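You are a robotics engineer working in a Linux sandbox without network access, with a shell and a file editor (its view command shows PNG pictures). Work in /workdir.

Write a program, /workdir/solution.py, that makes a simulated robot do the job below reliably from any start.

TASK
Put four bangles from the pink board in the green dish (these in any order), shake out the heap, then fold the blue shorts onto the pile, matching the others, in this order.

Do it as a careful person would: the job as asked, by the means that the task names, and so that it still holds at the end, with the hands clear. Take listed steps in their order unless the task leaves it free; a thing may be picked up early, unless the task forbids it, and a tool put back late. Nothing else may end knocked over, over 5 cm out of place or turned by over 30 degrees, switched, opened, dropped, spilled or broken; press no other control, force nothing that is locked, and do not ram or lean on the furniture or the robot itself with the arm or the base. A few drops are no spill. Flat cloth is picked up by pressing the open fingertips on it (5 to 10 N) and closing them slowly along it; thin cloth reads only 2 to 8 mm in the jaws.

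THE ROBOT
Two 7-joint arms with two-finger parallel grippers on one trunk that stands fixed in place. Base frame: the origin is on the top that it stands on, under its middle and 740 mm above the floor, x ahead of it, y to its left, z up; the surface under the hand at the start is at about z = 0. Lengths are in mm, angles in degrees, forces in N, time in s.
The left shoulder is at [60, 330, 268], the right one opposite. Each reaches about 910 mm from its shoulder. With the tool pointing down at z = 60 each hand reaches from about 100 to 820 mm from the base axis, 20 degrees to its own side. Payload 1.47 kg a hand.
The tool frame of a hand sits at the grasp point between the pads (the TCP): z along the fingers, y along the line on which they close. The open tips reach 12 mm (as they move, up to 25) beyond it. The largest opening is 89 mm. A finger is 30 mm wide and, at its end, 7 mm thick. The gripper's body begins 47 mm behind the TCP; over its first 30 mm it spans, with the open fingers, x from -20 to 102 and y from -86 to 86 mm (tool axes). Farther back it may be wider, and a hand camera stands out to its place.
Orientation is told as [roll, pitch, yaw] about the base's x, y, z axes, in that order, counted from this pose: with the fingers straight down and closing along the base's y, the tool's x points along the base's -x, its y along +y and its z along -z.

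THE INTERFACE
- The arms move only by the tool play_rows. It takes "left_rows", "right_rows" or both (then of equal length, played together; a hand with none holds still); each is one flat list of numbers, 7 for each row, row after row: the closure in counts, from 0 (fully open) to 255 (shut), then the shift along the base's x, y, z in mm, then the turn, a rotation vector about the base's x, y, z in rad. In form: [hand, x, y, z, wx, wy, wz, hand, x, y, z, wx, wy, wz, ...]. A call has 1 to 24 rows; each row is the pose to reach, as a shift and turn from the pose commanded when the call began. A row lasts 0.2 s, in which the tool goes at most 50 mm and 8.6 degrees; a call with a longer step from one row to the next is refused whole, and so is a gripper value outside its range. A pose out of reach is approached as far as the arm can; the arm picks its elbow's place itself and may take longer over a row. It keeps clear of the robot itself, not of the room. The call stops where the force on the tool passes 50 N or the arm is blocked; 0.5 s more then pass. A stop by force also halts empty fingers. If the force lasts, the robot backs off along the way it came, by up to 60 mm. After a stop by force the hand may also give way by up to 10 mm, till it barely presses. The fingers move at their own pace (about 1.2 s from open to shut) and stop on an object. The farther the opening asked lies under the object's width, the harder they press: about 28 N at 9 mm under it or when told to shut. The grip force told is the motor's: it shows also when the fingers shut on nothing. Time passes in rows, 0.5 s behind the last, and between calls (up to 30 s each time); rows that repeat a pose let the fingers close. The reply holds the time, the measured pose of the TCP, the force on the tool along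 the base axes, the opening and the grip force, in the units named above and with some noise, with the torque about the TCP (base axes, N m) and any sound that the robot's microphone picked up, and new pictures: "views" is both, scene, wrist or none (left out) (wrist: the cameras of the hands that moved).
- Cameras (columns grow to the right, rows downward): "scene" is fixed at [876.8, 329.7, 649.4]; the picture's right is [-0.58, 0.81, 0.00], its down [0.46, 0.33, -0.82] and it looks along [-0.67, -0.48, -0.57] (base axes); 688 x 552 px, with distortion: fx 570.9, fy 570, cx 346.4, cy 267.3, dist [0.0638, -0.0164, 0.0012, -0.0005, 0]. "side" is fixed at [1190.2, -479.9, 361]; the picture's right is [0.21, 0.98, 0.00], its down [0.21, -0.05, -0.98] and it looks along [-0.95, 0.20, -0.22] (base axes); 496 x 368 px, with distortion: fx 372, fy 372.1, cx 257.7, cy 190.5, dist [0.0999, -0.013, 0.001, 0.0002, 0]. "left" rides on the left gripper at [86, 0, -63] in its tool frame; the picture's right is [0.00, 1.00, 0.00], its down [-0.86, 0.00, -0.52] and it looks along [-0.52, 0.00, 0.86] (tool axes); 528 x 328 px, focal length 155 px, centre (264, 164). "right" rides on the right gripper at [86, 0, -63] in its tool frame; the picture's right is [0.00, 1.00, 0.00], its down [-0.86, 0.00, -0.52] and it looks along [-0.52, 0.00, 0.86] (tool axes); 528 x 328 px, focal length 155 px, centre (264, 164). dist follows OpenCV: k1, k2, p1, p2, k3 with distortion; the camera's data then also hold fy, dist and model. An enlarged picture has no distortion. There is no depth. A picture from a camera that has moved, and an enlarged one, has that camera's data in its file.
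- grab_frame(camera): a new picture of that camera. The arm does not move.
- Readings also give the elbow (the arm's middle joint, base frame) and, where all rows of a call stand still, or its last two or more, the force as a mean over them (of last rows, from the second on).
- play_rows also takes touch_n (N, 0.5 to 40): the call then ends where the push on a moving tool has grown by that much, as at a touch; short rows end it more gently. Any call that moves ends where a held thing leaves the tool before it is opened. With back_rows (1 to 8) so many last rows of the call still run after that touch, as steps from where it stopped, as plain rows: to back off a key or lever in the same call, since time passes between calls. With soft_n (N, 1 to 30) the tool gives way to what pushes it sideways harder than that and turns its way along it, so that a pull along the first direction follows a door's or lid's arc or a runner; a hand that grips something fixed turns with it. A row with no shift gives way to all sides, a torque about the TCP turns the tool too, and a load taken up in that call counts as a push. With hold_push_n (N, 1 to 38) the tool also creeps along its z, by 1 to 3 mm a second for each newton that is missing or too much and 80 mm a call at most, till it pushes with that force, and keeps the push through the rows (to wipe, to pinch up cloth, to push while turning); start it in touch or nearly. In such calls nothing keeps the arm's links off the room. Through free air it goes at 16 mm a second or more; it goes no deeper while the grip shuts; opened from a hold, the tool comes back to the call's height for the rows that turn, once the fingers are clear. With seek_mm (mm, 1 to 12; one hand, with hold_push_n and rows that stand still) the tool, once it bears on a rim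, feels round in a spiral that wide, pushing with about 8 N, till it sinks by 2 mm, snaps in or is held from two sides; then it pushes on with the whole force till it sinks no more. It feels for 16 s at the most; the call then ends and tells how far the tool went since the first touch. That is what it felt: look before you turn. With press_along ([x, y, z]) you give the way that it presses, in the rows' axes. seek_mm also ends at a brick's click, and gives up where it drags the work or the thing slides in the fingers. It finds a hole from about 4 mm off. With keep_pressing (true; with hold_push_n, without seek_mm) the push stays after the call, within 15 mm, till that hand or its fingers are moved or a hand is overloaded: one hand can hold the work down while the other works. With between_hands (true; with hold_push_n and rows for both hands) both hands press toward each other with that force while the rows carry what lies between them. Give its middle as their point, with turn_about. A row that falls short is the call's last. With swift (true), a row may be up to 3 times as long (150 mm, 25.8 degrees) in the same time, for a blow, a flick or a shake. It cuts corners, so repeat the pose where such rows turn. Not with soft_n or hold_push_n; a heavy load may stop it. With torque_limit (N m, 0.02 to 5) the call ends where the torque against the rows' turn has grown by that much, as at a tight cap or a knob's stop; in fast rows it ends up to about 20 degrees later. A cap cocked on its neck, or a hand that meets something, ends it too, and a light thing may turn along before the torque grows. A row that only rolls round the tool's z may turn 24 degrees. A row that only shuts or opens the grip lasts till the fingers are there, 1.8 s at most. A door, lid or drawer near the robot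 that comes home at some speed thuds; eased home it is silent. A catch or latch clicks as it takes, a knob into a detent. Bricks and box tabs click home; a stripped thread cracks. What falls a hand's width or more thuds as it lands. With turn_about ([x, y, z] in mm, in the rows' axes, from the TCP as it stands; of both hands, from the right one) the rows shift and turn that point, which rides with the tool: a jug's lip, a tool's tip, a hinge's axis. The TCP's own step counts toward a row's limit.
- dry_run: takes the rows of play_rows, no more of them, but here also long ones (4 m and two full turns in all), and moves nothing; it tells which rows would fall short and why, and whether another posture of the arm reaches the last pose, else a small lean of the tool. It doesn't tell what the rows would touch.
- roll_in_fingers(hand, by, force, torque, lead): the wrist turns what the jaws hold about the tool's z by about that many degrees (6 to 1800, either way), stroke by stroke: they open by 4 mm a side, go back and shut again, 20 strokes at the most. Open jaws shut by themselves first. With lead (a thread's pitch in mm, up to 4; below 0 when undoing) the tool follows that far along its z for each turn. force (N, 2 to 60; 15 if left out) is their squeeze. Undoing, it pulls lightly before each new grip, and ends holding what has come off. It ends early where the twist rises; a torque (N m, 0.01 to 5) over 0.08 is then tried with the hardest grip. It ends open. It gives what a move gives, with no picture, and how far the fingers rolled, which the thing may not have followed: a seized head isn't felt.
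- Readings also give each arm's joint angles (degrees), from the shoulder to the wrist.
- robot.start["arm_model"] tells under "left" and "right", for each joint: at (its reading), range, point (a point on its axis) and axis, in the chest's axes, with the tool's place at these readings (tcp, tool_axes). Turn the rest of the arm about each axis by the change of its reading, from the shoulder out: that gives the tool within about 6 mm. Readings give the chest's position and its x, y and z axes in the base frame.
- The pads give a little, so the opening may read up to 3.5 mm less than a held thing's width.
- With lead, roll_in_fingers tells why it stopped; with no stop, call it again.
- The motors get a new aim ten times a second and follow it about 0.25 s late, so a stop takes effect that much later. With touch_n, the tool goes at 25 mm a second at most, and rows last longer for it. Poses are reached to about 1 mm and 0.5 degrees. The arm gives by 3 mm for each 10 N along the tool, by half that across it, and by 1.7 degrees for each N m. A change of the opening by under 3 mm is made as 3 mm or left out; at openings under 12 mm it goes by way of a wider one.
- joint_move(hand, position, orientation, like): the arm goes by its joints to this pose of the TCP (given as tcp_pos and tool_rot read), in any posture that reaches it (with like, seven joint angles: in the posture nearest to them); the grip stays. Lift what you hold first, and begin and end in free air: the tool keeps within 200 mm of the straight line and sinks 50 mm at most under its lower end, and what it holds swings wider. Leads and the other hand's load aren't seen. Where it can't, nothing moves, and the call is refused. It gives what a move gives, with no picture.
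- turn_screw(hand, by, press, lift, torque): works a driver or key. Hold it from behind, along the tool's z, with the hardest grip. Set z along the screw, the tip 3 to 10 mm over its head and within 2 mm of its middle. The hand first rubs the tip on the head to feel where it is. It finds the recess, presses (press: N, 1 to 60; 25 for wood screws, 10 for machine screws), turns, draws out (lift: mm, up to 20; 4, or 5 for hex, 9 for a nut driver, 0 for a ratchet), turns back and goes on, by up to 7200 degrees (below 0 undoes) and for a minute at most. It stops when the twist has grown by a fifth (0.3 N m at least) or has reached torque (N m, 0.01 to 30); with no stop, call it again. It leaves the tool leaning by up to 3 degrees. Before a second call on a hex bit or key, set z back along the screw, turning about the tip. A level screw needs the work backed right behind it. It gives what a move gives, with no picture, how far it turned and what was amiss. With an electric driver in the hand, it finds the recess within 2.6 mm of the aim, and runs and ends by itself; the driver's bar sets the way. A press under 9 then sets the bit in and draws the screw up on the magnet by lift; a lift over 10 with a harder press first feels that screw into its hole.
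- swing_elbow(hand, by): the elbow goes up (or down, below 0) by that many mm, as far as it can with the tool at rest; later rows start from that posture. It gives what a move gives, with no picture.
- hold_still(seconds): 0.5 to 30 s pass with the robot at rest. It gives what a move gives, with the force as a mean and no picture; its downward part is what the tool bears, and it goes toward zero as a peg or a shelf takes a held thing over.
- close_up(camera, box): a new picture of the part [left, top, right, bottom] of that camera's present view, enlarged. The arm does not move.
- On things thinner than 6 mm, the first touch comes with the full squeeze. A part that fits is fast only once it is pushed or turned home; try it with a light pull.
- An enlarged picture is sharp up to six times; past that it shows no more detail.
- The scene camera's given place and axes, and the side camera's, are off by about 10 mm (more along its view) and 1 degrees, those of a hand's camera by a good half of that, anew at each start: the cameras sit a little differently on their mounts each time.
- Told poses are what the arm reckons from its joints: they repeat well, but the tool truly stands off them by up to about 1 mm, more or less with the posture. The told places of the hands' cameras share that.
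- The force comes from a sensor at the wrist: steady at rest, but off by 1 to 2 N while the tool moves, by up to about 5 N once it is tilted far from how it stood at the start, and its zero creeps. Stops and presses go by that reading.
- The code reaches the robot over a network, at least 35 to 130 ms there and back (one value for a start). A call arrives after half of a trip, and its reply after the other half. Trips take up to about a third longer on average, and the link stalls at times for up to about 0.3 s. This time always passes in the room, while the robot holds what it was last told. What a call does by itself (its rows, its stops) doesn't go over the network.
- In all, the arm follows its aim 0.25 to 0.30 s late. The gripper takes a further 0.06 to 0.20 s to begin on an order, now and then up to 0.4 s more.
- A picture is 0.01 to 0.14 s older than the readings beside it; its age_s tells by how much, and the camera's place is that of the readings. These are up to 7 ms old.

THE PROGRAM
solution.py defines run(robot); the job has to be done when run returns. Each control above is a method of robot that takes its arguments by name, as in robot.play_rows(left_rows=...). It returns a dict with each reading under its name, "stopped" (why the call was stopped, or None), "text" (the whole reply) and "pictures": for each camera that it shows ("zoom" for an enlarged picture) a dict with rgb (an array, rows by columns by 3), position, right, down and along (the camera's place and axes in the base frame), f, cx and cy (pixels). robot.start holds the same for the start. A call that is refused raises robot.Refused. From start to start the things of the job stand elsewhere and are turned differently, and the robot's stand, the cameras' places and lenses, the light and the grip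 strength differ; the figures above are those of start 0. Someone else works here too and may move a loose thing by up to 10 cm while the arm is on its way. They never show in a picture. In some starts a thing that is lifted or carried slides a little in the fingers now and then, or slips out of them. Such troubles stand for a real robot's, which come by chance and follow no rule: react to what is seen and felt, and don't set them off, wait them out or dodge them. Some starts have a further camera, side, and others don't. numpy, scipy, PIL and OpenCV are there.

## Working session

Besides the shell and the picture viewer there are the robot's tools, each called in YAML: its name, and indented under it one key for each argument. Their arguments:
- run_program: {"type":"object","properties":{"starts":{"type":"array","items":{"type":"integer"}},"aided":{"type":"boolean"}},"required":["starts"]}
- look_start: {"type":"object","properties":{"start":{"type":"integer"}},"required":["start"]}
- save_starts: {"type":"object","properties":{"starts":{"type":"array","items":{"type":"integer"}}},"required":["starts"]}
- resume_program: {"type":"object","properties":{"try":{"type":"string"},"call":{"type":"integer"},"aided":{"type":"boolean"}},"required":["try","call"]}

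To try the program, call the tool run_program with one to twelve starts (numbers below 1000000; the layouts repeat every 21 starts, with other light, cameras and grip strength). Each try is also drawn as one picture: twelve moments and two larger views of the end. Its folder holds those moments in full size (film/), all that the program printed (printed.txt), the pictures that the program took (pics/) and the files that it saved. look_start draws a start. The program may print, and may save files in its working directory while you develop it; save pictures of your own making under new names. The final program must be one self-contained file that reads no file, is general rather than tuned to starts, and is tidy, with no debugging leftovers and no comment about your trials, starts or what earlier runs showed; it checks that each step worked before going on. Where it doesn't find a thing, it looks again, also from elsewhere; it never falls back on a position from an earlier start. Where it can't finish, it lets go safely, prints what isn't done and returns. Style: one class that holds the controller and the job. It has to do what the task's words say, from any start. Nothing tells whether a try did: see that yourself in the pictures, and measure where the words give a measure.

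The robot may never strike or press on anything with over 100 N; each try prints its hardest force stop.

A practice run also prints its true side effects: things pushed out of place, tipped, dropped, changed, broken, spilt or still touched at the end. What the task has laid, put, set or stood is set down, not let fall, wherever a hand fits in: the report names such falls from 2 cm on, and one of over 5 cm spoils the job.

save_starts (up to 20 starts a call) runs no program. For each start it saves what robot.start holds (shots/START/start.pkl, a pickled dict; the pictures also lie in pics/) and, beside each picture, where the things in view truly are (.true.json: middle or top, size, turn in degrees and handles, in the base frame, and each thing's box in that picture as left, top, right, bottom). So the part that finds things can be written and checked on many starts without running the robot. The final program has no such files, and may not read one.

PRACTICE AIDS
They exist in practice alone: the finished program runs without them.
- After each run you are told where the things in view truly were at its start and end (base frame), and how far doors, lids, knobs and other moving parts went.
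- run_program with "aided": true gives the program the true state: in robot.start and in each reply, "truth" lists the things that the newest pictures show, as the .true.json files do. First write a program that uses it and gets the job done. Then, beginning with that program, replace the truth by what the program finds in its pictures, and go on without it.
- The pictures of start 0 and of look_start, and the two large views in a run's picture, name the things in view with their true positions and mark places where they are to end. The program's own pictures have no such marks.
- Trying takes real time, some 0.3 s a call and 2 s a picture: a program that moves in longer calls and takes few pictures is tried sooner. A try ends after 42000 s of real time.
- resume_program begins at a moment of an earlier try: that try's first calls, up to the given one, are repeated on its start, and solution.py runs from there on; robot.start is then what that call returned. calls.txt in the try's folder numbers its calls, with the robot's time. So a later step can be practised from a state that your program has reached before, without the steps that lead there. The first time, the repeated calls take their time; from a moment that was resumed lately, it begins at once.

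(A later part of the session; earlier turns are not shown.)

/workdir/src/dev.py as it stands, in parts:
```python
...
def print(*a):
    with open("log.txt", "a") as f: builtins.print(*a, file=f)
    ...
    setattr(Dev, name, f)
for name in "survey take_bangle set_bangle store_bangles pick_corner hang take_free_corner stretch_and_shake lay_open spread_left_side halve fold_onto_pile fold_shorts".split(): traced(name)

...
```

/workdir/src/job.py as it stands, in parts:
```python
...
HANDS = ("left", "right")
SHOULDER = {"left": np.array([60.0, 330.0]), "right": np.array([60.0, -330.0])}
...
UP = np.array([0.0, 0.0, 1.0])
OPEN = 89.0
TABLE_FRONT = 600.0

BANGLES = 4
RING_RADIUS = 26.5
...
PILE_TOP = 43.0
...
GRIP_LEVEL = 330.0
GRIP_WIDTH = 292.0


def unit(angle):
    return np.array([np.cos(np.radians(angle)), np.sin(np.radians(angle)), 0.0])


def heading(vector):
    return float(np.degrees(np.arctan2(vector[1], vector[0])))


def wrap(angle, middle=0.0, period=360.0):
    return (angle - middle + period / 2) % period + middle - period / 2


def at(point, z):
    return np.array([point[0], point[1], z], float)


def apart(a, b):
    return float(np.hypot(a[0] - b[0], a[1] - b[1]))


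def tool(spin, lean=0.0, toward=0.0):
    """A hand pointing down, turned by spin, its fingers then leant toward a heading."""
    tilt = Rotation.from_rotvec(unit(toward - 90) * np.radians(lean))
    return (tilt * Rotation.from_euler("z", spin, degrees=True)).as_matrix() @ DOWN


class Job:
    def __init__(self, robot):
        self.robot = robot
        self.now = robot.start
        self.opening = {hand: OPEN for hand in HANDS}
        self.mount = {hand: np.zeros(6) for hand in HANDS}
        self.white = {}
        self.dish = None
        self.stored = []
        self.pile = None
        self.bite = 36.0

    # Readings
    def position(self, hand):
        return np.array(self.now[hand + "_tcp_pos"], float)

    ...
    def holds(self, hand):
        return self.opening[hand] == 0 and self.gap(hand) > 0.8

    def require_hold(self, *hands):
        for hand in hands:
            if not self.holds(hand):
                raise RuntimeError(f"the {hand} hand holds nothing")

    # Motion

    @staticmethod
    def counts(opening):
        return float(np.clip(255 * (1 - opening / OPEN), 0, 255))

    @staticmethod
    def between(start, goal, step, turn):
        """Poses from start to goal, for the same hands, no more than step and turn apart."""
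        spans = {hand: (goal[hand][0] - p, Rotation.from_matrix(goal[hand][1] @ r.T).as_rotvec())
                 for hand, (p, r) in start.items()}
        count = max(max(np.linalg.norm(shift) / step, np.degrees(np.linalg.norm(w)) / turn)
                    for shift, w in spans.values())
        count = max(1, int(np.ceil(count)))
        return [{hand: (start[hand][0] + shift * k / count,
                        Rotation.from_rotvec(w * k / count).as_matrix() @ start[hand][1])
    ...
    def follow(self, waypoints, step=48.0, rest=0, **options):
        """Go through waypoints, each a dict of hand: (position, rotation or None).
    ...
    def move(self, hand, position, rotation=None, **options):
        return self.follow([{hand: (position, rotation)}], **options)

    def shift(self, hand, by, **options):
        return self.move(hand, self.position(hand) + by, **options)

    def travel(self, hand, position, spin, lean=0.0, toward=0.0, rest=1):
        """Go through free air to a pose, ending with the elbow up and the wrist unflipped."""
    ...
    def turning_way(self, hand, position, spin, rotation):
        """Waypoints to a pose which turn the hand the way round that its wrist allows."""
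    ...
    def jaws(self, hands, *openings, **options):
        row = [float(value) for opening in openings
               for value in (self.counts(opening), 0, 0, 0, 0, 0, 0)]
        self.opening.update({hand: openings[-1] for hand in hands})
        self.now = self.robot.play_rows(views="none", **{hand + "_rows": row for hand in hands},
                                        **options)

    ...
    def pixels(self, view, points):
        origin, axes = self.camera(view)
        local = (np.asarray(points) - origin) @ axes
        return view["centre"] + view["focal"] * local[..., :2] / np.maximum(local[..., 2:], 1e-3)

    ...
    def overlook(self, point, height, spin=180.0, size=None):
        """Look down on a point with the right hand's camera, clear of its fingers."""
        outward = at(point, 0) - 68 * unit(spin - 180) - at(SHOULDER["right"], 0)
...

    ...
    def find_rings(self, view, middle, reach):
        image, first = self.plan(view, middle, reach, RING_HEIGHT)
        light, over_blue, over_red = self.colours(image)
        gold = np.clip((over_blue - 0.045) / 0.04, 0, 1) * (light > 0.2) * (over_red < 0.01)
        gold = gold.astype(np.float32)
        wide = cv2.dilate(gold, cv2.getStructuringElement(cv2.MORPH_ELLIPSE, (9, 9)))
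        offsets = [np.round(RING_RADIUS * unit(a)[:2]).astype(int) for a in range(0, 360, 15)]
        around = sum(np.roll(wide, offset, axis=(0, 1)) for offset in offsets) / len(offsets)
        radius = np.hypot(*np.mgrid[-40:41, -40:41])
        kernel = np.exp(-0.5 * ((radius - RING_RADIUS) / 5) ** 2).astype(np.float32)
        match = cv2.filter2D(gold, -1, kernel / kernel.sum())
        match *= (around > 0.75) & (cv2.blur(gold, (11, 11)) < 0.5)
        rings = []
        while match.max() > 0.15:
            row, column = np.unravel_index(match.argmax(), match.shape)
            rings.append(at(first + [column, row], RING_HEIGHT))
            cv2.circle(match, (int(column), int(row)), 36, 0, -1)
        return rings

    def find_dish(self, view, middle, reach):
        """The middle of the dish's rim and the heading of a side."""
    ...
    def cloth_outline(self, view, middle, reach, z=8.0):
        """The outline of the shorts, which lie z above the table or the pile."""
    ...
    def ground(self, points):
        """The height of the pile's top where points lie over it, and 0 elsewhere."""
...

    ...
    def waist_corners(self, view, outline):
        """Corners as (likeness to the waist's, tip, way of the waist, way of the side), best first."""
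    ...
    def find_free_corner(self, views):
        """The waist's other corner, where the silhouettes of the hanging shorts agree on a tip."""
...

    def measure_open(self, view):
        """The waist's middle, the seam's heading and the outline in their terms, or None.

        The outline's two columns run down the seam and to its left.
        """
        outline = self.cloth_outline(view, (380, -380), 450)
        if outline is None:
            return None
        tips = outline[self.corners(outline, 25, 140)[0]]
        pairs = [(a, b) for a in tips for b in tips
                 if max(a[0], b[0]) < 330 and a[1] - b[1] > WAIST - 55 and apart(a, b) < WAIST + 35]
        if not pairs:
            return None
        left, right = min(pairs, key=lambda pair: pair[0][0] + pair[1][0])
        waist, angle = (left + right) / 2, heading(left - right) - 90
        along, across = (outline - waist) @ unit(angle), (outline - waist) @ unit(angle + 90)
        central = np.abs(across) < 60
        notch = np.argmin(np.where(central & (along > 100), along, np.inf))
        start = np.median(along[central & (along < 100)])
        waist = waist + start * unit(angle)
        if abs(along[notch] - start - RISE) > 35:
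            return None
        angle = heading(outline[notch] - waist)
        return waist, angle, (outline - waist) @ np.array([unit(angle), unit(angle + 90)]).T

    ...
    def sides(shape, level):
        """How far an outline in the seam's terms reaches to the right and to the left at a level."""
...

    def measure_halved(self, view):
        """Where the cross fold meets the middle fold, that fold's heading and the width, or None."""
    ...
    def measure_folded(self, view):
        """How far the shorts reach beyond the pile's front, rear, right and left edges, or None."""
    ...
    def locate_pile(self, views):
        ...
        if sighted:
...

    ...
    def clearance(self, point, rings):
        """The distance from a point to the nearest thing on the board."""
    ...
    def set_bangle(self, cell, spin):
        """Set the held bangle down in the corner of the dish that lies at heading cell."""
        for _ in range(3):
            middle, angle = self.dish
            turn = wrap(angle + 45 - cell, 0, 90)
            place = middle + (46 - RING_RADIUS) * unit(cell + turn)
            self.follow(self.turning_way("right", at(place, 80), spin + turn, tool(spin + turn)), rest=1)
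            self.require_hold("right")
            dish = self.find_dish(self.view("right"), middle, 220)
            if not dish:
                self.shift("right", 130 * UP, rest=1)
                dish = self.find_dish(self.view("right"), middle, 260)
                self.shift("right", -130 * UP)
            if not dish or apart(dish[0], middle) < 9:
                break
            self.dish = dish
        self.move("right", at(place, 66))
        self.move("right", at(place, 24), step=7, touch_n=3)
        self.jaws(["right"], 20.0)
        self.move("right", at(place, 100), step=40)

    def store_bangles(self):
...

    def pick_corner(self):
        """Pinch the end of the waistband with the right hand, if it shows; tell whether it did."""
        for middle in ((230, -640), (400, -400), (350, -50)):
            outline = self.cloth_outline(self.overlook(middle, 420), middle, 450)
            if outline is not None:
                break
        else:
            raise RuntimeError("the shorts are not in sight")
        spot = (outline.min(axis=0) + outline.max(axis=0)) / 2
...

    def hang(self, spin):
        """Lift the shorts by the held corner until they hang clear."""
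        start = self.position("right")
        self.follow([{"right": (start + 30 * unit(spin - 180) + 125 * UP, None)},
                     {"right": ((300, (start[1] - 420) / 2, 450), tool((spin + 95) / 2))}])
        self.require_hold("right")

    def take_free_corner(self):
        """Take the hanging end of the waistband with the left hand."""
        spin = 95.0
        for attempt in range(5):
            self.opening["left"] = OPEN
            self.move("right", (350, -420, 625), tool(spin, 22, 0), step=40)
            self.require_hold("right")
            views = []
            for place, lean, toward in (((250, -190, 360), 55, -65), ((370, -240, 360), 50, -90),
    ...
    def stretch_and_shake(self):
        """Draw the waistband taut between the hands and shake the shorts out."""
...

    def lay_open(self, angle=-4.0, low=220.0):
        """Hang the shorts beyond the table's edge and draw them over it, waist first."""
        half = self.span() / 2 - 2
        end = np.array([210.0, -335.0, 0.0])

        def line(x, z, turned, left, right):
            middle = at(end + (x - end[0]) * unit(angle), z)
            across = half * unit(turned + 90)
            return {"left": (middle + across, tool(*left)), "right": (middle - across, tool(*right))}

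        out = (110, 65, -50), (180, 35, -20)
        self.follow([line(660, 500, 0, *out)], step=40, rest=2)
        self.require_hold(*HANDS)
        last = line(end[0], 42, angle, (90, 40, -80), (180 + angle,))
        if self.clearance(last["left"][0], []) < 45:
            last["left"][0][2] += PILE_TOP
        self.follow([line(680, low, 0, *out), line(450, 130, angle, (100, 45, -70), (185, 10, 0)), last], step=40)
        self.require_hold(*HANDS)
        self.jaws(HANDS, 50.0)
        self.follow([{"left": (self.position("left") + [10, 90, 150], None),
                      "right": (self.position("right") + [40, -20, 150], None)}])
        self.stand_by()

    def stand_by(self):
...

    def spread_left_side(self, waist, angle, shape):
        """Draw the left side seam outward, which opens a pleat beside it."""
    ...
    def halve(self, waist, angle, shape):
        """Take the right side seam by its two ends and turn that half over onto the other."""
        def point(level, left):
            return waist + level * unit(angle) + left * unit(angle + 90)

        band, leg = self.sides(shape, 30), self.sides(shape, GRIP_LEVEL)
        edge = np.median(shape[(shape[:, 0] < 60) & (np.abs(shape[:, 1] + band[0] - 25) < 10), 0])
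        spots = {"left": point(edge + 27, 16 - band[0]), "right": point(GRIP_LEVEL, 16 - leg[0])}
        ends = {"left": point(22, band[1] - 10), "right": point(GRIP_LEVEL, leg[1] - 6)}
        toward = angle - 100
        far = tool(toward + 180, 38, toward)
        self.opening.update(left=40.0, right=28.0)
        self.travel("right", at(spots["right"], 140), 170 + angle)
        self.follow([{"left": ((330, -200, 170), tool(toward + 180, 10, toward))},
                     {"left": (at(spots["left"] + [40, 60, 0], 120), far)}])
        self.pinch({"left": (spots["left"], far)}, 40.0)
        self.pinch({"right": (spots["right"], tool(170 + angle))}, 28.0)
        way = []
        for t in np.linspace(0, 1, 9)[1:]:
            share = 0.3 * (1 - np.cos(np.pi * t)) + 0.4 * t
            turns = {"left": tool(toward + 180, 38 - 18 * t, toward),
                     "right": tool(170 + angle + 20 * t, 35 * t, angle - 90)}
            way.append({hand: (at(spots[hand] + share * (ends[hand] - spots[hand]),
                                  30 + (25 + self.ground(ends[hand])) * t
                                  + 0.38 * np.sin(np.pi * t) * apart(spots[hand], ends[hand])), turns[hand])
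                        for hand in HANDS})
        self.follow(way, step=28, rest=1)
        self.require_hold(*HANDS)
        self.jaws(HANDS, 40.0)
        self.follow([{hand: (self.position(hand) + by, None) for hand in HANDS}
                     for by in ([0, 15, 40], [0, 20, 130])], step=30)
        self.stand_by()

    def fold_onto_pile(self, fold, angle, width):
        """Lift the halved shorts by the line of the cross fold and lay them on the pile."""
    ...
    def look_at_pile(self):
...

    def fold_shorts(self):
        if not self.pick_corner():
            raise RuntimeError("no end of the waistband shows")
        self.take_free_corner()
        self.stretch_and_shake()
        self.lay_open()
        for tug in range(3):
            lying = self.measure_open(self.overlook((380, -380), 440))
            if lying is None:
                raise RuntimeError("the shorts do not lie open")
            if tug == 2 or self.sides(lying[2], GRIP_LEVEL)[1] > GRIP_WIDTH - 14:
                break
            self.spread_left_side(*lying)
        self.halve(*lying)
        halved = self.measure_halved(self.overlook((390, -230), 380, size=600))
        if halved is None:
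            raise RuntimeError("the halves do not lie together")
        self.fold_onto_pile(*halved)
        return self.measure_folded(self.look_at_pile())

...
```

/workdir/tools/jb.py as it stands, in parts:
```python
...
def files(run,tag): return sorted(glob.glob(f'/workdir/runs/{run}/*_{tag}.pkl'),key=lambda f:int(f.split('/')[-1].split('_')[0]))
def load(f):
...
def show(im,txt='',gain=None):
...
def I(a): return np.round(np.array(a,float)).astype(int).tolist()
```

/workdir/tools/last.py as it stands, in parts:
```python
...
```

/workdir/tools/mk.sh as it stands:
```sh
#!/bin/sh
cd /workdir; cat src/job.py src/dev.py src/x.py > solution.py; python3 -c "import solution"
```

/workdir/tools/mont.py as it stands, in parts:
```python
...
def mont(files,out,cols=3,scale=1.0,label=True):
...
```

```bash
cd /workdir && cat > tmp/r.py <<'E'
import sys;sys.path[:0]=['tools']
from jb import *
out=[]
for run in ('032_start1',):
  for f in files(run,'survey')[:3]:
    j,v,t,D=load(f); j.mount=pickle.load(open(files(run,'survey')[3],'rb'))['mount']
    R=j.find_rings(v,(380,-200),450);print(I(R))
    im=show(v['rgb'])
    for r in R: cv2.circle(im,tuple(int(x) for x in j.pixels(v,r)),4,(0,0,255),-1)
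    out.append(im)
fs=files('032_start4','store_bangles')
for f in fs[-1:]+files('032_start4','survey')[-1:]:
    j,v,t,D=load(f)
    d=j.find_dish(v,(464,177),220)
    R=j.find_rings(v,d[0],120) if d else [];print(I(R),d)
    im=show(v['rgb'])
    for r in R: cv2.circle(im,tuple(int(x) for x in j.pixels(v,r)),4,(0,0,255),-1)
    out.append(cv2.resize(im,None,fx=328/im.shape[0],fy=328/im.shape[0]))
mont(out,'tmp/a.png',3)
E
python3 tmp/r.py; grep -h "dish \[" runs/032_start{1,4}/log.txt
```

```text
[[508, 21, 14], [420, 24, 14], [424, -59, 14], [553, -103, 14], [644, 182, 14], [654, 135, 14]]
[[422, 21, 14], [509, 18, 14], [425, -62, 14], [553, -103, 14]]
[[509, 19, 14], [420, 22, 14], [423, -61, 14], [554, -104, 14]]
[[448, 145, 14], [510, 148, 14], [442, 212, 14], [473, 183, 14], [508, 221, 14]] (array([470.76654053, 178.7354126 ,  30.        ]), 3.5763344764709473)
[[511, 147, 14], [442, 211, 14], [509, 219, 14]] (array([470.85546875, 178.49066162,  30.        ]), 3.691385507583618)
  dish [0, -1] stored []
  dish [0, -2] stored [[35, 32]]
  dish [-1, -1] stored [[35, 31], [-33, 31]]
  dish [0, -1] stored [[34, -34], [34, 31], [-33, 31]]
  dish [0, -1] stored [[33, -34], [34, 31], [-34, -34], [-34, 30], [-3, 1]]
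  dish [7, 1] stored []
  dish [7, 2] stored [[39, 44]]
  dish [7, 2] stored [[-29, 33], [37, 43]]
  dish [7, 2] stored [[40, -31], [-29, 34], [37, 41]]
  dish [7, 2] stored [[40, -32], [-29, 33], [38, 41]]
  dish [7, 2] stored [[-24, -34], [39, -31], [-29, 33], [2, 4], [37, 42]]
```

View /workdir/tmp/a.png

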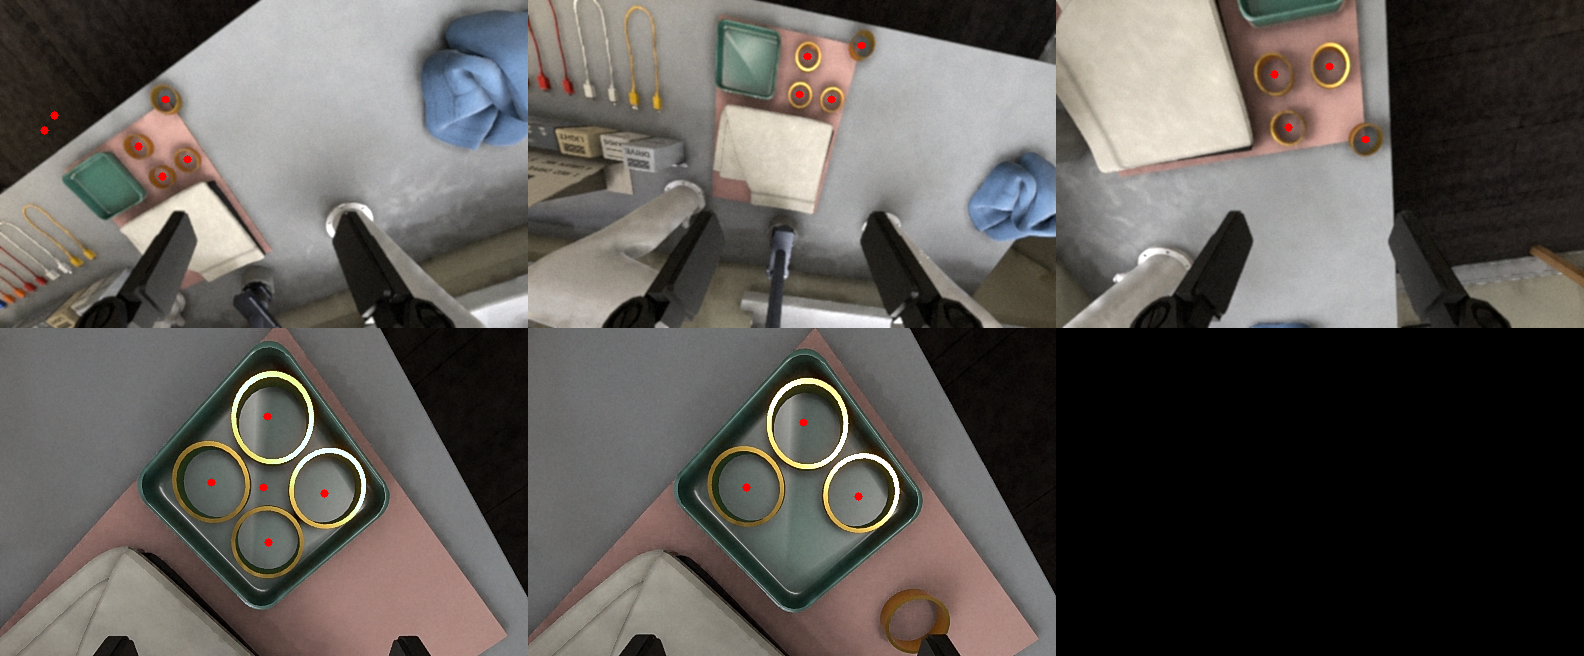

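```bash
cd /workdir && for r in 024_start4 024_start1 032_start0 032_start2 032_start4 032_start8 032_start12 032_start13 032_start15; do echo -n "$r: "; grep "   jaws" runs/$r/log.txt | sed -E 's/.*jaws \(([0-9.]+),\) at \[.*, (-?[0-9]+)\] (.*)/\1:z\2,g\3/' | tr '\n' ' '; echo; done
```

```text
024_start4: 0.0:z38,g30.4 20.0:z43,g8.4 0.0:z37,g30.4 20.0:z53,g8.4 0.0:z38,g30.4 20.0:z66,g7.7 0.0:z32,g29.7 20.0:z53,g8.4 
024_start1: 0.0:z38,g30.3 20.0:z49,g7.8 0.0:z38,g30.0 20.0:z41,g8.5 0.0:z38,g30.0 20.0:z42,g8.1 0.0:z37,g30.0 20.0:z46,g7.8 
032_start0: 0.0:z38,g29.7 20.0:z42,g8.5 0.0:z38,g29.7 20.0:z42,g8.5 0.0:z38,g29.7 20.0:z42,g7.6 0.0:z32,g29.9 20.0:z42,g8.5 
032_start2: 0.0:z38,g30.1 20.0:z42,g7.9 0.0:z38,g30.4 20.0:z42,g8.5 0.0:z38,g30.1 20.0:z42,g8.5 0.0:z32,g30.4 20.0:z42,g8.5 
032_start4: 0.0:z38,g30.4 0.0:z38,g30.1 20.0:z43,g7.7 0.0:z38,g29.7 20.0:z42,g8.4 0.0:z32,g29.7 20.0:z42,g7.7 0.0:z38,g29.7 20.0:z42,g7.7 
032_start8: 0.0:z38,g30.0 20.0:z42,g7.6 0.0:z38,g30.0 20.0:z42,g8.0 0.0:z37,g29.6 20.0:z41,g8.4 0.0:z32,g30.0 20.0:z42,g8.4 
032_start12: 0.0:z38,g30.0 20.0:z42,g8.0 0.0:z38,g30.0 20.0:z42,g8.4 0.0:z31,g30.0 20.0:z42,g7.6 0.0:z37,g30.0 20.0:z42,g7.6 
032_start13: 0.0:z38,g29.7 20.0:z42,g8.5 0.0:z38,g29.9 20.0:z42,g8.5 0.0:z38,g29.7 20.0:z42,g8.1 0.0:z32,g29.9 20.0:z42,g8.5 
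032_start15: 0.0:z38,g30.0 20.0:z42,g8.4 0.0:z37,g29.7 20.0:z41,g7.6 0.0:z38,g29.7 20.0:z42,g8.4 0.0:z32,g29.7 20.0:z42,g8.1 
```

```bash
cd /workdir && ls runs/030_start7/pics runs/031_start7/pics | tr '\n' ' '; cat runs/031_start7/log.txt | sed 's/np.float64//g; s/, /,/g' | cut -c1-200 | tail -8; python3 tools/last.py 2 030_start7 031_start7 >/dev/null
```

```text
runs/030_start7/pics: 188_right.json 188_right.png 195_left.json 195_left.png 200_right.json 200_right.png 202_scene.json 202_scene.png 204_scene.json 204_scene.png 205_left.json 205_left.png 211_right.json 211_right.png 212_zoom.json 212_zoom.png 213_scene.json 213_scene.png  runs/031_start7/pics: 213_right.json 213_right.png 214_zoom.json 214_zoom.png 223_scene.json 223_scene.png 224_side.json 224_side.png 227_scene.json 227_scene.png 234_right.json 234_right.png 235_zoom.json 235_zoom.png 236_scene.json 236_scene.png span 227 #9 t=301 | l p[390,-49,346] f[0,-2,-1] g4.4/28 q[40,5,9,91,-1,84,-47] | r p[368,-275,350] f[0,2,-2] g8.4/28 q[-1,-32,8,126,4,86,101]
span 231 #10 t=301 | l p[391,-44,347] f[-1,-4,-1] g4.4/28 q[40,4,9,92,0,84,-47] | r p[369,-275,351] f[0,4,-2] g8.4/28 q[-1,-32,8,126,4,86,101]
   hung own [[434,-37,198],[404,-22,139],[351,-136,56],[304,-140,90]] neck [333,-299,77] open 0.12 top 364.0 box [[438,-23,199],[392,-9,300],[306,-293,87],[416,-278,185]]
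   rear own [[146,190,198],[89,208,144],[85,89,62],[44,81,96]] neck [65,-63,81] open 0.11 top 349.0 box [[130,-75,340],[152,204,199],[86,216,211],[38,-56,91]]
  opening #16 t=311 | l p[377,175,70] f[-2,-2,1] g4.4/28 q[27,36,-12,102,17,97,-84] | r p[372,-56,70] f[-2,3,3] g7.6/28 q[10,44,21,93,13,94,118]
  joint_move right [11,44,20,68,15,118,124] -> [82,-17,-2,111,-14,84,81] None
  folded [13,12,5,-16] pile [374,-90,38] -1.1
   end own [[229,191,45],[172,212,56],[88,86,61],[112,68,89]] neck [100,-80,53] open 0.33 top 101.0 box [[383,-80,62],[375,187,65],[172,212,56],[101,-85,62]]
```

View /workdir/tmp/a.png

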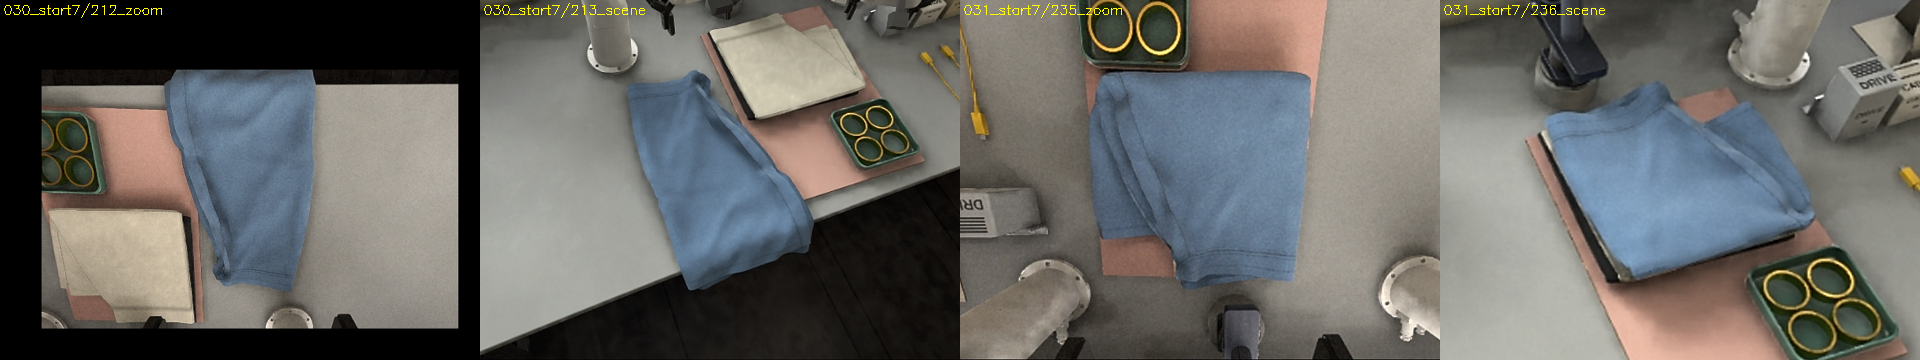

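```bash
cd /workdir && cp src/job.py src/job_032.py && cat > tmp/ed.py <<'E'
import re
s=open('src/job.py').read()
def sub(a,b):
    global s
    assert s.count(a)==1,(s.count(a),a); s=s.replace(a,b)
def method(name,new):
    global s
    m=re.search(r'    def '+name+r'\(.*?(?=\n    def |\n    @|\n    # |\n\ndef run)',s,re.S); assert m,name
    s=s[:m.start()]+new.strip('\n')+'\n'+s[m.end():]
sub("        self.bite = 36.0\n","")
sub("GRIP_WIDTH = 292.0\n","GRIP_WIDTH = 292.0\nBITE = 40.0\n")
method('pinch','''
    def pinch(self, targets, opening, height=0.0, inward=0.0):
        """Press the open fingertips on cloth and gather it; targets is hand: (point, rotation).

        A hand that catches nothing tries again, shifted by inward.
        """
        for _ in range(3):
            self.opening.update({hand: opening for hand in targets})
            self.follow([{hand: (at(p, height + self.ground(p) + z), r) for hand, (p, r) in targets.items()}
                         for z in (100, 56)], step=40)
            for hand, (point, rotation) in targets.items():
                if apart(self.position(hand), point) > 12:
                    raise RuntimeError(f"the {hand} hand does not reach the cloth")
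                if not self.move(hand, at(point, 4), rotation, step=10, touch_n=4):
                    raise RuntimeError(f"the {hand} hand felt no cloth")
            self.jaws(list(targets), 5.0, 0.0, hold_push_n=7, press_along=[0, 0, -1])
            targets = {hand: (p + inward, r) for hand, (p, r) in targets.items() if not self.holds(hand)}
            if not targets:
                return
        raise RuntimeError("the fingers catch no cloth")
''')
sub("""            cv2.circle(match, (int(column), int(row)), 36, 0, -1)
        return rings
""","""            cv2.circle(match, (int(column), int(row)), 36, 0, -1)
        return [ring for ring in rings
                if ring[0] < TABLE_FRONT and sum(apart(ring, other) < 53 for other in rings) < 4]
""")
sub("""        self.move("right", at(place, 66))
        self.move("right", at(place, 24), step=7, touch_n=3)
        self.jaws(["right"], 20.0)
        self.move("right", at(place, 100), step=40)
""","""        for nudge in (0, -5, 5, 0):
            spot = place + nudge * unit(cell + turn)
            self.move("right", at(spot, 70))
            self.move("right", at(spot, 24), step=7, touch_n=3)
            if self.position("right")[2] < 48:
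                break
        self.jaws(["right"], 20.0)
        self.move("right", at(spot, 100), step=40)
""")
sub("""    def measure_open(self, view):""","""    @staticmethod
    def in_seam_terms(outline, waist, angle):
        \"\"\"An outline in two columns: down the middle seam from the waist, and to the seam's left.\"\"\"
        return (outline - waist) @ np.array([unit(angle), unit(angle + 90)]).T

    def measure_open(self, view):""")
sub('''        """The waist's middle, the seam's heading and the outline in their terms, or None.

        The outline's two columns run down the seam and to its left.
        """
''','''        """The waist's middle, the seam's heading and the outline in their terms, or None."""
''')
sub("return waist, angle, (outline - waist) @ np.array([unit(angle), unit(angle + 90)]).T","return waist, angle, self.in_seam_terms(outline, waist, angle)")
sub("        along, across = (outline - waist) @ unit(angle), (outline - waist) @ unit(angle + 90)\n        central","        along, across = self.in_seam_terms(outline, waist, angle).T\n        central")
method('pick_corner','''
    def find_shorts(self):
        """A view of the shorts from right above them, and their outline in it."""
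        for middle in ((230, -640), (400, -400), (350, -50)):
            outline = self.cloth_outline(self.overlook(middle, 420), middle, 450)
            if outline is not None:
                middle = (outline.min(axis=0) + outline.max(axis=0)) / 2
                size = np.ptp(outline, axis=0).max() + 120
                view = self.overlook(middle, np.clip(size - 80, 260, 440), size=size)
                outline = self.cloth_outline(view, middle, 420)
            if outline is not None:
                return view, outline
        raise RuntimeError("the shorts are not in sight")

    def within_reach(self, point):
        """Whether the right hand can pinch at a point without meeting anything else."""
        return (205 < apart(point, SHOULDER["right"]) < 700 and 0 < point[0] < TABLE_FRONT - 25
                and self.clearance(point, []) > 25)

    def corner_grips(self, view, outline, least):
        """The places and spins for pinching what may be an end of the waistband, best first."""
        grips = []
        for likeness, tip, along, down in self.waist_corners(view, outline):
            spot = tip + (1 + BITE / 2) * along + 22 * down
            bearing = heading(spot[:2] - SHOULDER["right"])
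            spin = np.clip(wrap(heading(along) + 90, bearing + 180), bearing + 10, bearing + 350)
            if likeness > least and self.within_reach(spot):
                grips.append((np.cross(down, along)[2] < 0, spot, spin))
        return [grip[1:] for grip in sorted(grips, key=lambda grip: grip[0])]

    def pick_corner(self):
        """Pinch an end of the waistband with the right hand, if one shows; tell whether it did."""
        for spot, spin in self.corner_grips(*self.find_shorts(), least=0.6)[:3]:
            for _ in range(3):
                self.travel("right", at(spot, 150), spin)
                view = self.view("right", at(spot, 0), 300)
                outline = self.cloth_outline(view, spot, 200)
                grips = [] if outline is None else self.corner_grips(view, outline, least=0.9)
                if not grips:
                    break
                expected, (spot, spin) = spot, grips[0]
                if apart(spot, expected) < 15:
                    self.pinch({"right": (spot, tool(spin))}, BITE, 20, inward=6 * unit(spin - 90))
                    return True
        return False

    def pick_anywhere(self):
        """Pinch the shorts with the right hand, near their farthest tip if that is within reach."""
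        outline = self.find_shorts()[1]
        middle = outline.mean(axis=0)
        contour = outline[:, :2].astype(np.float32)
        spots = [middle + share * (point - middle) for point in outline[::15] for share in (0.85, 0.6)]
        spots = [spot for spot in spots if self.within_reach(spot)
                 and cv2.pointPolygonTest(contour, spot[:2].tolist(), True) > 20]
        spot = max(spots, key=lambda spot: apart(spot, middle), default=middle)
        spin = heading(spot[:2] - SHOULDER["right"]) + 150
        self.travel("right", at(spot, 220), spin)
        self.pinch({"right": (spot, tool(spin))}, 50.0, 50)
''')
method('hang','''
    def hang(self, spin):
        """Lift the shorts with the right hand until they hang clear, and turn them to spin."""
        start = self.position("right")
        if start[2] < 300:
            self.shift("right", 125 * UP - 30 * self.rotation("right")[:, 0] * -1)
        self.follow(self.turning_way("right", HANGER, spin, tool(spin, 22, 0)), step=40)
        self.now = self.robot.hold_still(seconds=2)
        self.require_hold("right")
''')
sub("125 * UP - 30 * self.rotation(\"right\")[:, 0] * -1","125 * UP + 30 * self.rotation(\"right\")[:, 0]")
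sub("""        start = self.position("right")
        if start[2] < 300:""","""        if self.position("right")[2] < 300:""")
sub("TABLE_FRONT = 600.0\n","TABLE_FRONT = 600.0\nHANGER = np.array([380.0, -420.0, 625.0])\n")
method('take_free_corner','''
    def look_for_free_corner(self):
        self.opening["left"] = OPEN
        views = []
        for place, lean, toward in (((540, -260, 290), 80, -120), ((460, -200, 290), 75, -110),
                                    ((360, -180, 270), 80, -90)):
            self.move("left", place, tool(toward + 180, lean, toward), rest=1)
            views.append(self.view("left"))
        return self.find_free_corner(views)

    def take_free_corner(self):
        """Turn the hanging shorts till the waistband's other end faces the left hand, and take it."""
        untried = [60.0, 105.0, 15.0, 160.0, 220.0, 280.0]
        spin = untried.pop(0)
        for _ in range(10):
            self.hang(spin)
            corner = self.look_for_free_corner()
            if corner is None:
                if not untried:
                    break
                spin = untried.pop(0)
                continue
            outward = wrap(heading(corner - self.position("right")), 100)
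            if abs(outward - 100) > 27:
                spin = np.clip(wrap(spin + 100 - outward, 160), 0, 325)
                continue
            toward = (outward - 270) / 2
            rotation = tool(toward + 180, 80, toward)
            ahead = rotation[:, 2]
            self.follow([{"left": (corner + s * ahead + z * UP, rotation)}
                         for s, z in ((-75, -25), (15, -25), (15, 14))], step=30, rest=1)
            self.jaws(["left"], 5.0, 0.0)
            if self.holds("left"):
                return
            self.jaws(["left"], OPEN)
            self.shift("left", -120 * ahead)
        raise RuntimeError("the waistband's other end was not caught")
''')
method('lay_open','''
    def lay_open(self):
        """Hang the shorts beyond the table's edge and draw them over it, waist first, past the dish."""
        angle = np.clip((self.dish[0][1] - 50) / 5, -10, -4)
        span = self.span() - 4
        end = np.array([203.0, -497.0, 0.0])

        def line(ahead, z, turned, left, right):
            middle = at(end + ahead * unit(angle) + span / 2 * unit(angle + 90), z)
            across = span / 2 * unit(turned + 90)
            return {"left": (middle + across, tool(*left)), "right": (middle - across, tool(*right))}

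        out = (110, 65, -50), (180, 35, -20)
        self.follow([line(445, 500, 0, *out)], step=40, rest=2)
        self.require_hold(*HANDS)
        last = line(0, 42, angle, (90, 40, -80), (180 + angle,))
        if self.clearance(last["left"][0], []) < 45:
            last["left"][0][2] += PILE_TOP
        self.follow([line(465, self.low, 0, *out), line(235, 130, angle, (100, 45, -70), (185, 10, 0)), last],
                    step=40)
        self.require_hold(*HANDS)
        self.jaws(HANDS, 50.0)
        self.follow([{"left": (self.position("left") + [10, 90, 150], None),
                      "right": (self.position("right") + [40, -20, 150], None)}])
        self.stand_by()
''')
sub("""        toward = angle - 100
        far = tool(toward + 180, 38, toward)
        self.opening.update(left=40.0, right=28.0)
        self.travel("right", at(spots["right"], 140), 170 + angle)
        self.follow([{"left": ((330, -200, 170), tool(toward + 180, 10, toward))},
                     {"left": (at(spots["left"] + [40, 60, 0], 120), far)}])
        self.pinch({"left": (spots["left"], far)}, 40.0)
        self.pinch({"right": (spots["right"], tool(170 + angle))}, 28.0)
""","""        self.travel("right", at(spots["right"], 140), 170 + angle)
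        near = self.cloth_outline(self.view("right"), spots["right"], 130)
        if near is None:
            raise RuntimeError("the side seam is not where it was")
        spots["right"] = point(GRIP_LEVEL, 17 - self.sides(self.in_seam_terms(near, waist, angle), GRIP_LEVEL)[0])
        toward = angle / 2 - 96
        lean = np.clip(38 + (apart(spots["left"], SHOULDER["left"]) - 832) / 2.5, 38, 54)
        far = tool(toward + 180, lean, toward)
        self.opening["left"] = 40.0
        self.follow([{"left": ((330, -200, 170), tool(toward + 180, 10, toward))},
                     {"left": (at(spots["left"] + [40, 60, 0], 120), far)}])
        self.pinch({"left": (spots["left"], far)}, 40.0, inward=7 * unit(angle + 90))
        self.pinch({"right": (spots["right"], tool(170 + angle))}, 28.0, inward=7 * unit(angle + 90))
""")
sub("tool(toward + 180, 38 - 18 * t, toward)","tool(toward + 180, lean + (20 - lean) * t, toward)")
method('fold_shorts','''
    def put_down(self):
        """Lay out on the table what a hand still holds up of the shorts, and let go."""
        raised = [hand for hand in HANDS if self.holds(hand) and self.position(hand)[2] > 110]
        for hand in HANDS:
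            if hand not in raised[-1:]:
                self.jaws([hand], 50.0)
                self.move(hand, at(self.position(hand), max(self.position(hand)[2], 200)))
        if raised == ["left"]:
            self.travel("right", (380, -720, 300), 150)
            self.follow([{"left": (place, tool(90, lean, -90))} for place, lean in
                         (((480, -300, 560), 60), ((540, -400, 420), 55), ((300, -330, 90), 35))], step=40)
        else:
            self.stand_by()
        if "right" in raised:
            self.follow(self.turning_way("right", at(self.position("right"), 540), 150, tool(150, 22, -30)), step=40)
            self.follow([{"right": ((270, -720, 520), tool(150, 30, -60))},
                         {"right": ((500, -400, 70), tool(150))}], step=40)
        for hand in raised[-1:]:
            self.jaws([hand], 50.0)
            self.shift(hand, 150 * UP)
        self.stand_by()

    def shake_out(self):
        """Find an end of the waistband, laying the shorts out anew till one shows, and shake them."""
        for _ in range(8):
            if any(self.pick_corner() for _ in range(2)):
                self.take_free_corner()
                self.stretch_and_shake()
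                return
            self.pick_anywhere()
            self.shift("right", 200 * UP)
            self.put_down()
        raise RuntimeError("no end of the waistband shows")

    def smooth(self):
        """Open the pleats of the half that will lie below; give what measure_open gives."""
        for tug in range(3):
            lying = self.measure_open(self.overlook((380, -380), 440))
            if lying is None:
                raise RuntimeError("the shorts do not lie open")
            if tug == 2 or self.sides(lying[2], GRIP_LEVEL)[1] > GRIP_WIDTH - 14:
                return lying
            self.spread_left_side(*lying)

    def fold_once(self):
        self.shake_out()
        self.lay_open()
        self.halve(*self.smooth())
        halved = self.measure_halved(self.overlook((390, -230), 380, size=600))
        if halved is None:
            raise RuntimeError("the halves do not lie together")
        self.fold_onto_pile(*halved)
        edges = self.measure_folded(self.look_at_pile())
        if edges is None or np.abs([*edges, edges[:2].sum(), edges[2:].sum()]).max() > 30:
            raise RuntimeError("the fold does not match the pile")

    def fold_shorts(self):
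        if self.pile is None:
            self.locate_pile([self.look_at_pile()])
        if self.pile is None:
            raise RuntimeError("the pile is not in sight")
        for _ in range(self.attempts):
            try:
                return self.fold_once()
            except (RuntimeError, self.robot.Refused) as trouble:
                print("with the shorts:", trouble)
                self.put_down()
        raise RuntimeError("the shorts are not folded onto the pile")
''')
open('src/job.py','w').write(s)
E
python3 tmp/ed.py && cat > src/x.py <<'E'

class Exp(Dev):
    attempts = 1; low = 220
    def restore(s, mount, white, pile, dish):
        s.mount["right"] = np.array(mount); s.white = {k: np.array(v) for k, v in white.items()}
        s.pile = (np.array(pile[0]), pile[1]); s.dish = (np.array(dish[0]), dish[1])
    def snap(s, *cams):
        for c in cams: s.robot.grab_frame(camera=c)
    def run(s):
        s.k = STARTS.index(int(__import__("os").getcwd().split("start")[-1])); s.low = (140, 220)[s.k % 2]
        print("variant", s.k, s.low); super().run()
STARTS = [0, 1, 2, 3, 4, 6, 8, 11, 12, 13, 14, 18]
E
sed -i 's/ pick_corner hang take_free_corner / pick_corner pick_anywhere put_down smooth fold_once take_free_corner /' src/dev.py && sh tools/mk.sh && grep -n "def turning_way" -A10 src/job.py | head -12
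```

```text
181:    def turning_way(self, hand, position, spin, rotation):
182-        """Waypoints to a pose which turn the hand the way round that its wrist allows."""
183-        bearing = heading(self.position(hand)[:2] - SHOULDER[hand])
184-        present = wrap(heading(self.rotation(hand)[:, 1]) - 90, bearing + 180)
185-        way = [{hand: (position, rotation)}]
186-        if abs(spin - present) > 150:
187-            way.insert(0, {hand: ((self.position(hand) + position) / 2, tool((spin + present) / 2))})
188-        return way
189-
190-    def jaws(self, hands, *openings, **options):
191-        row = [float(value) for opening in openings
```

```bash
cd /workdir && python3 - <<'E'
s=open('src/job.py').read()
a='''        self.travel("right", at(spots["right"], 140), 170 + angle)
        near'''
assert a in s
s=s.replace(a,'''        self.opening.update(left=40.0, right=28.0)
'''+a).replace('''        self.opening["left"] = 40.0
''','')
open('src/job.py','w').write(s)
E
sh tools/mk.sh
```

```text
(no output)
```

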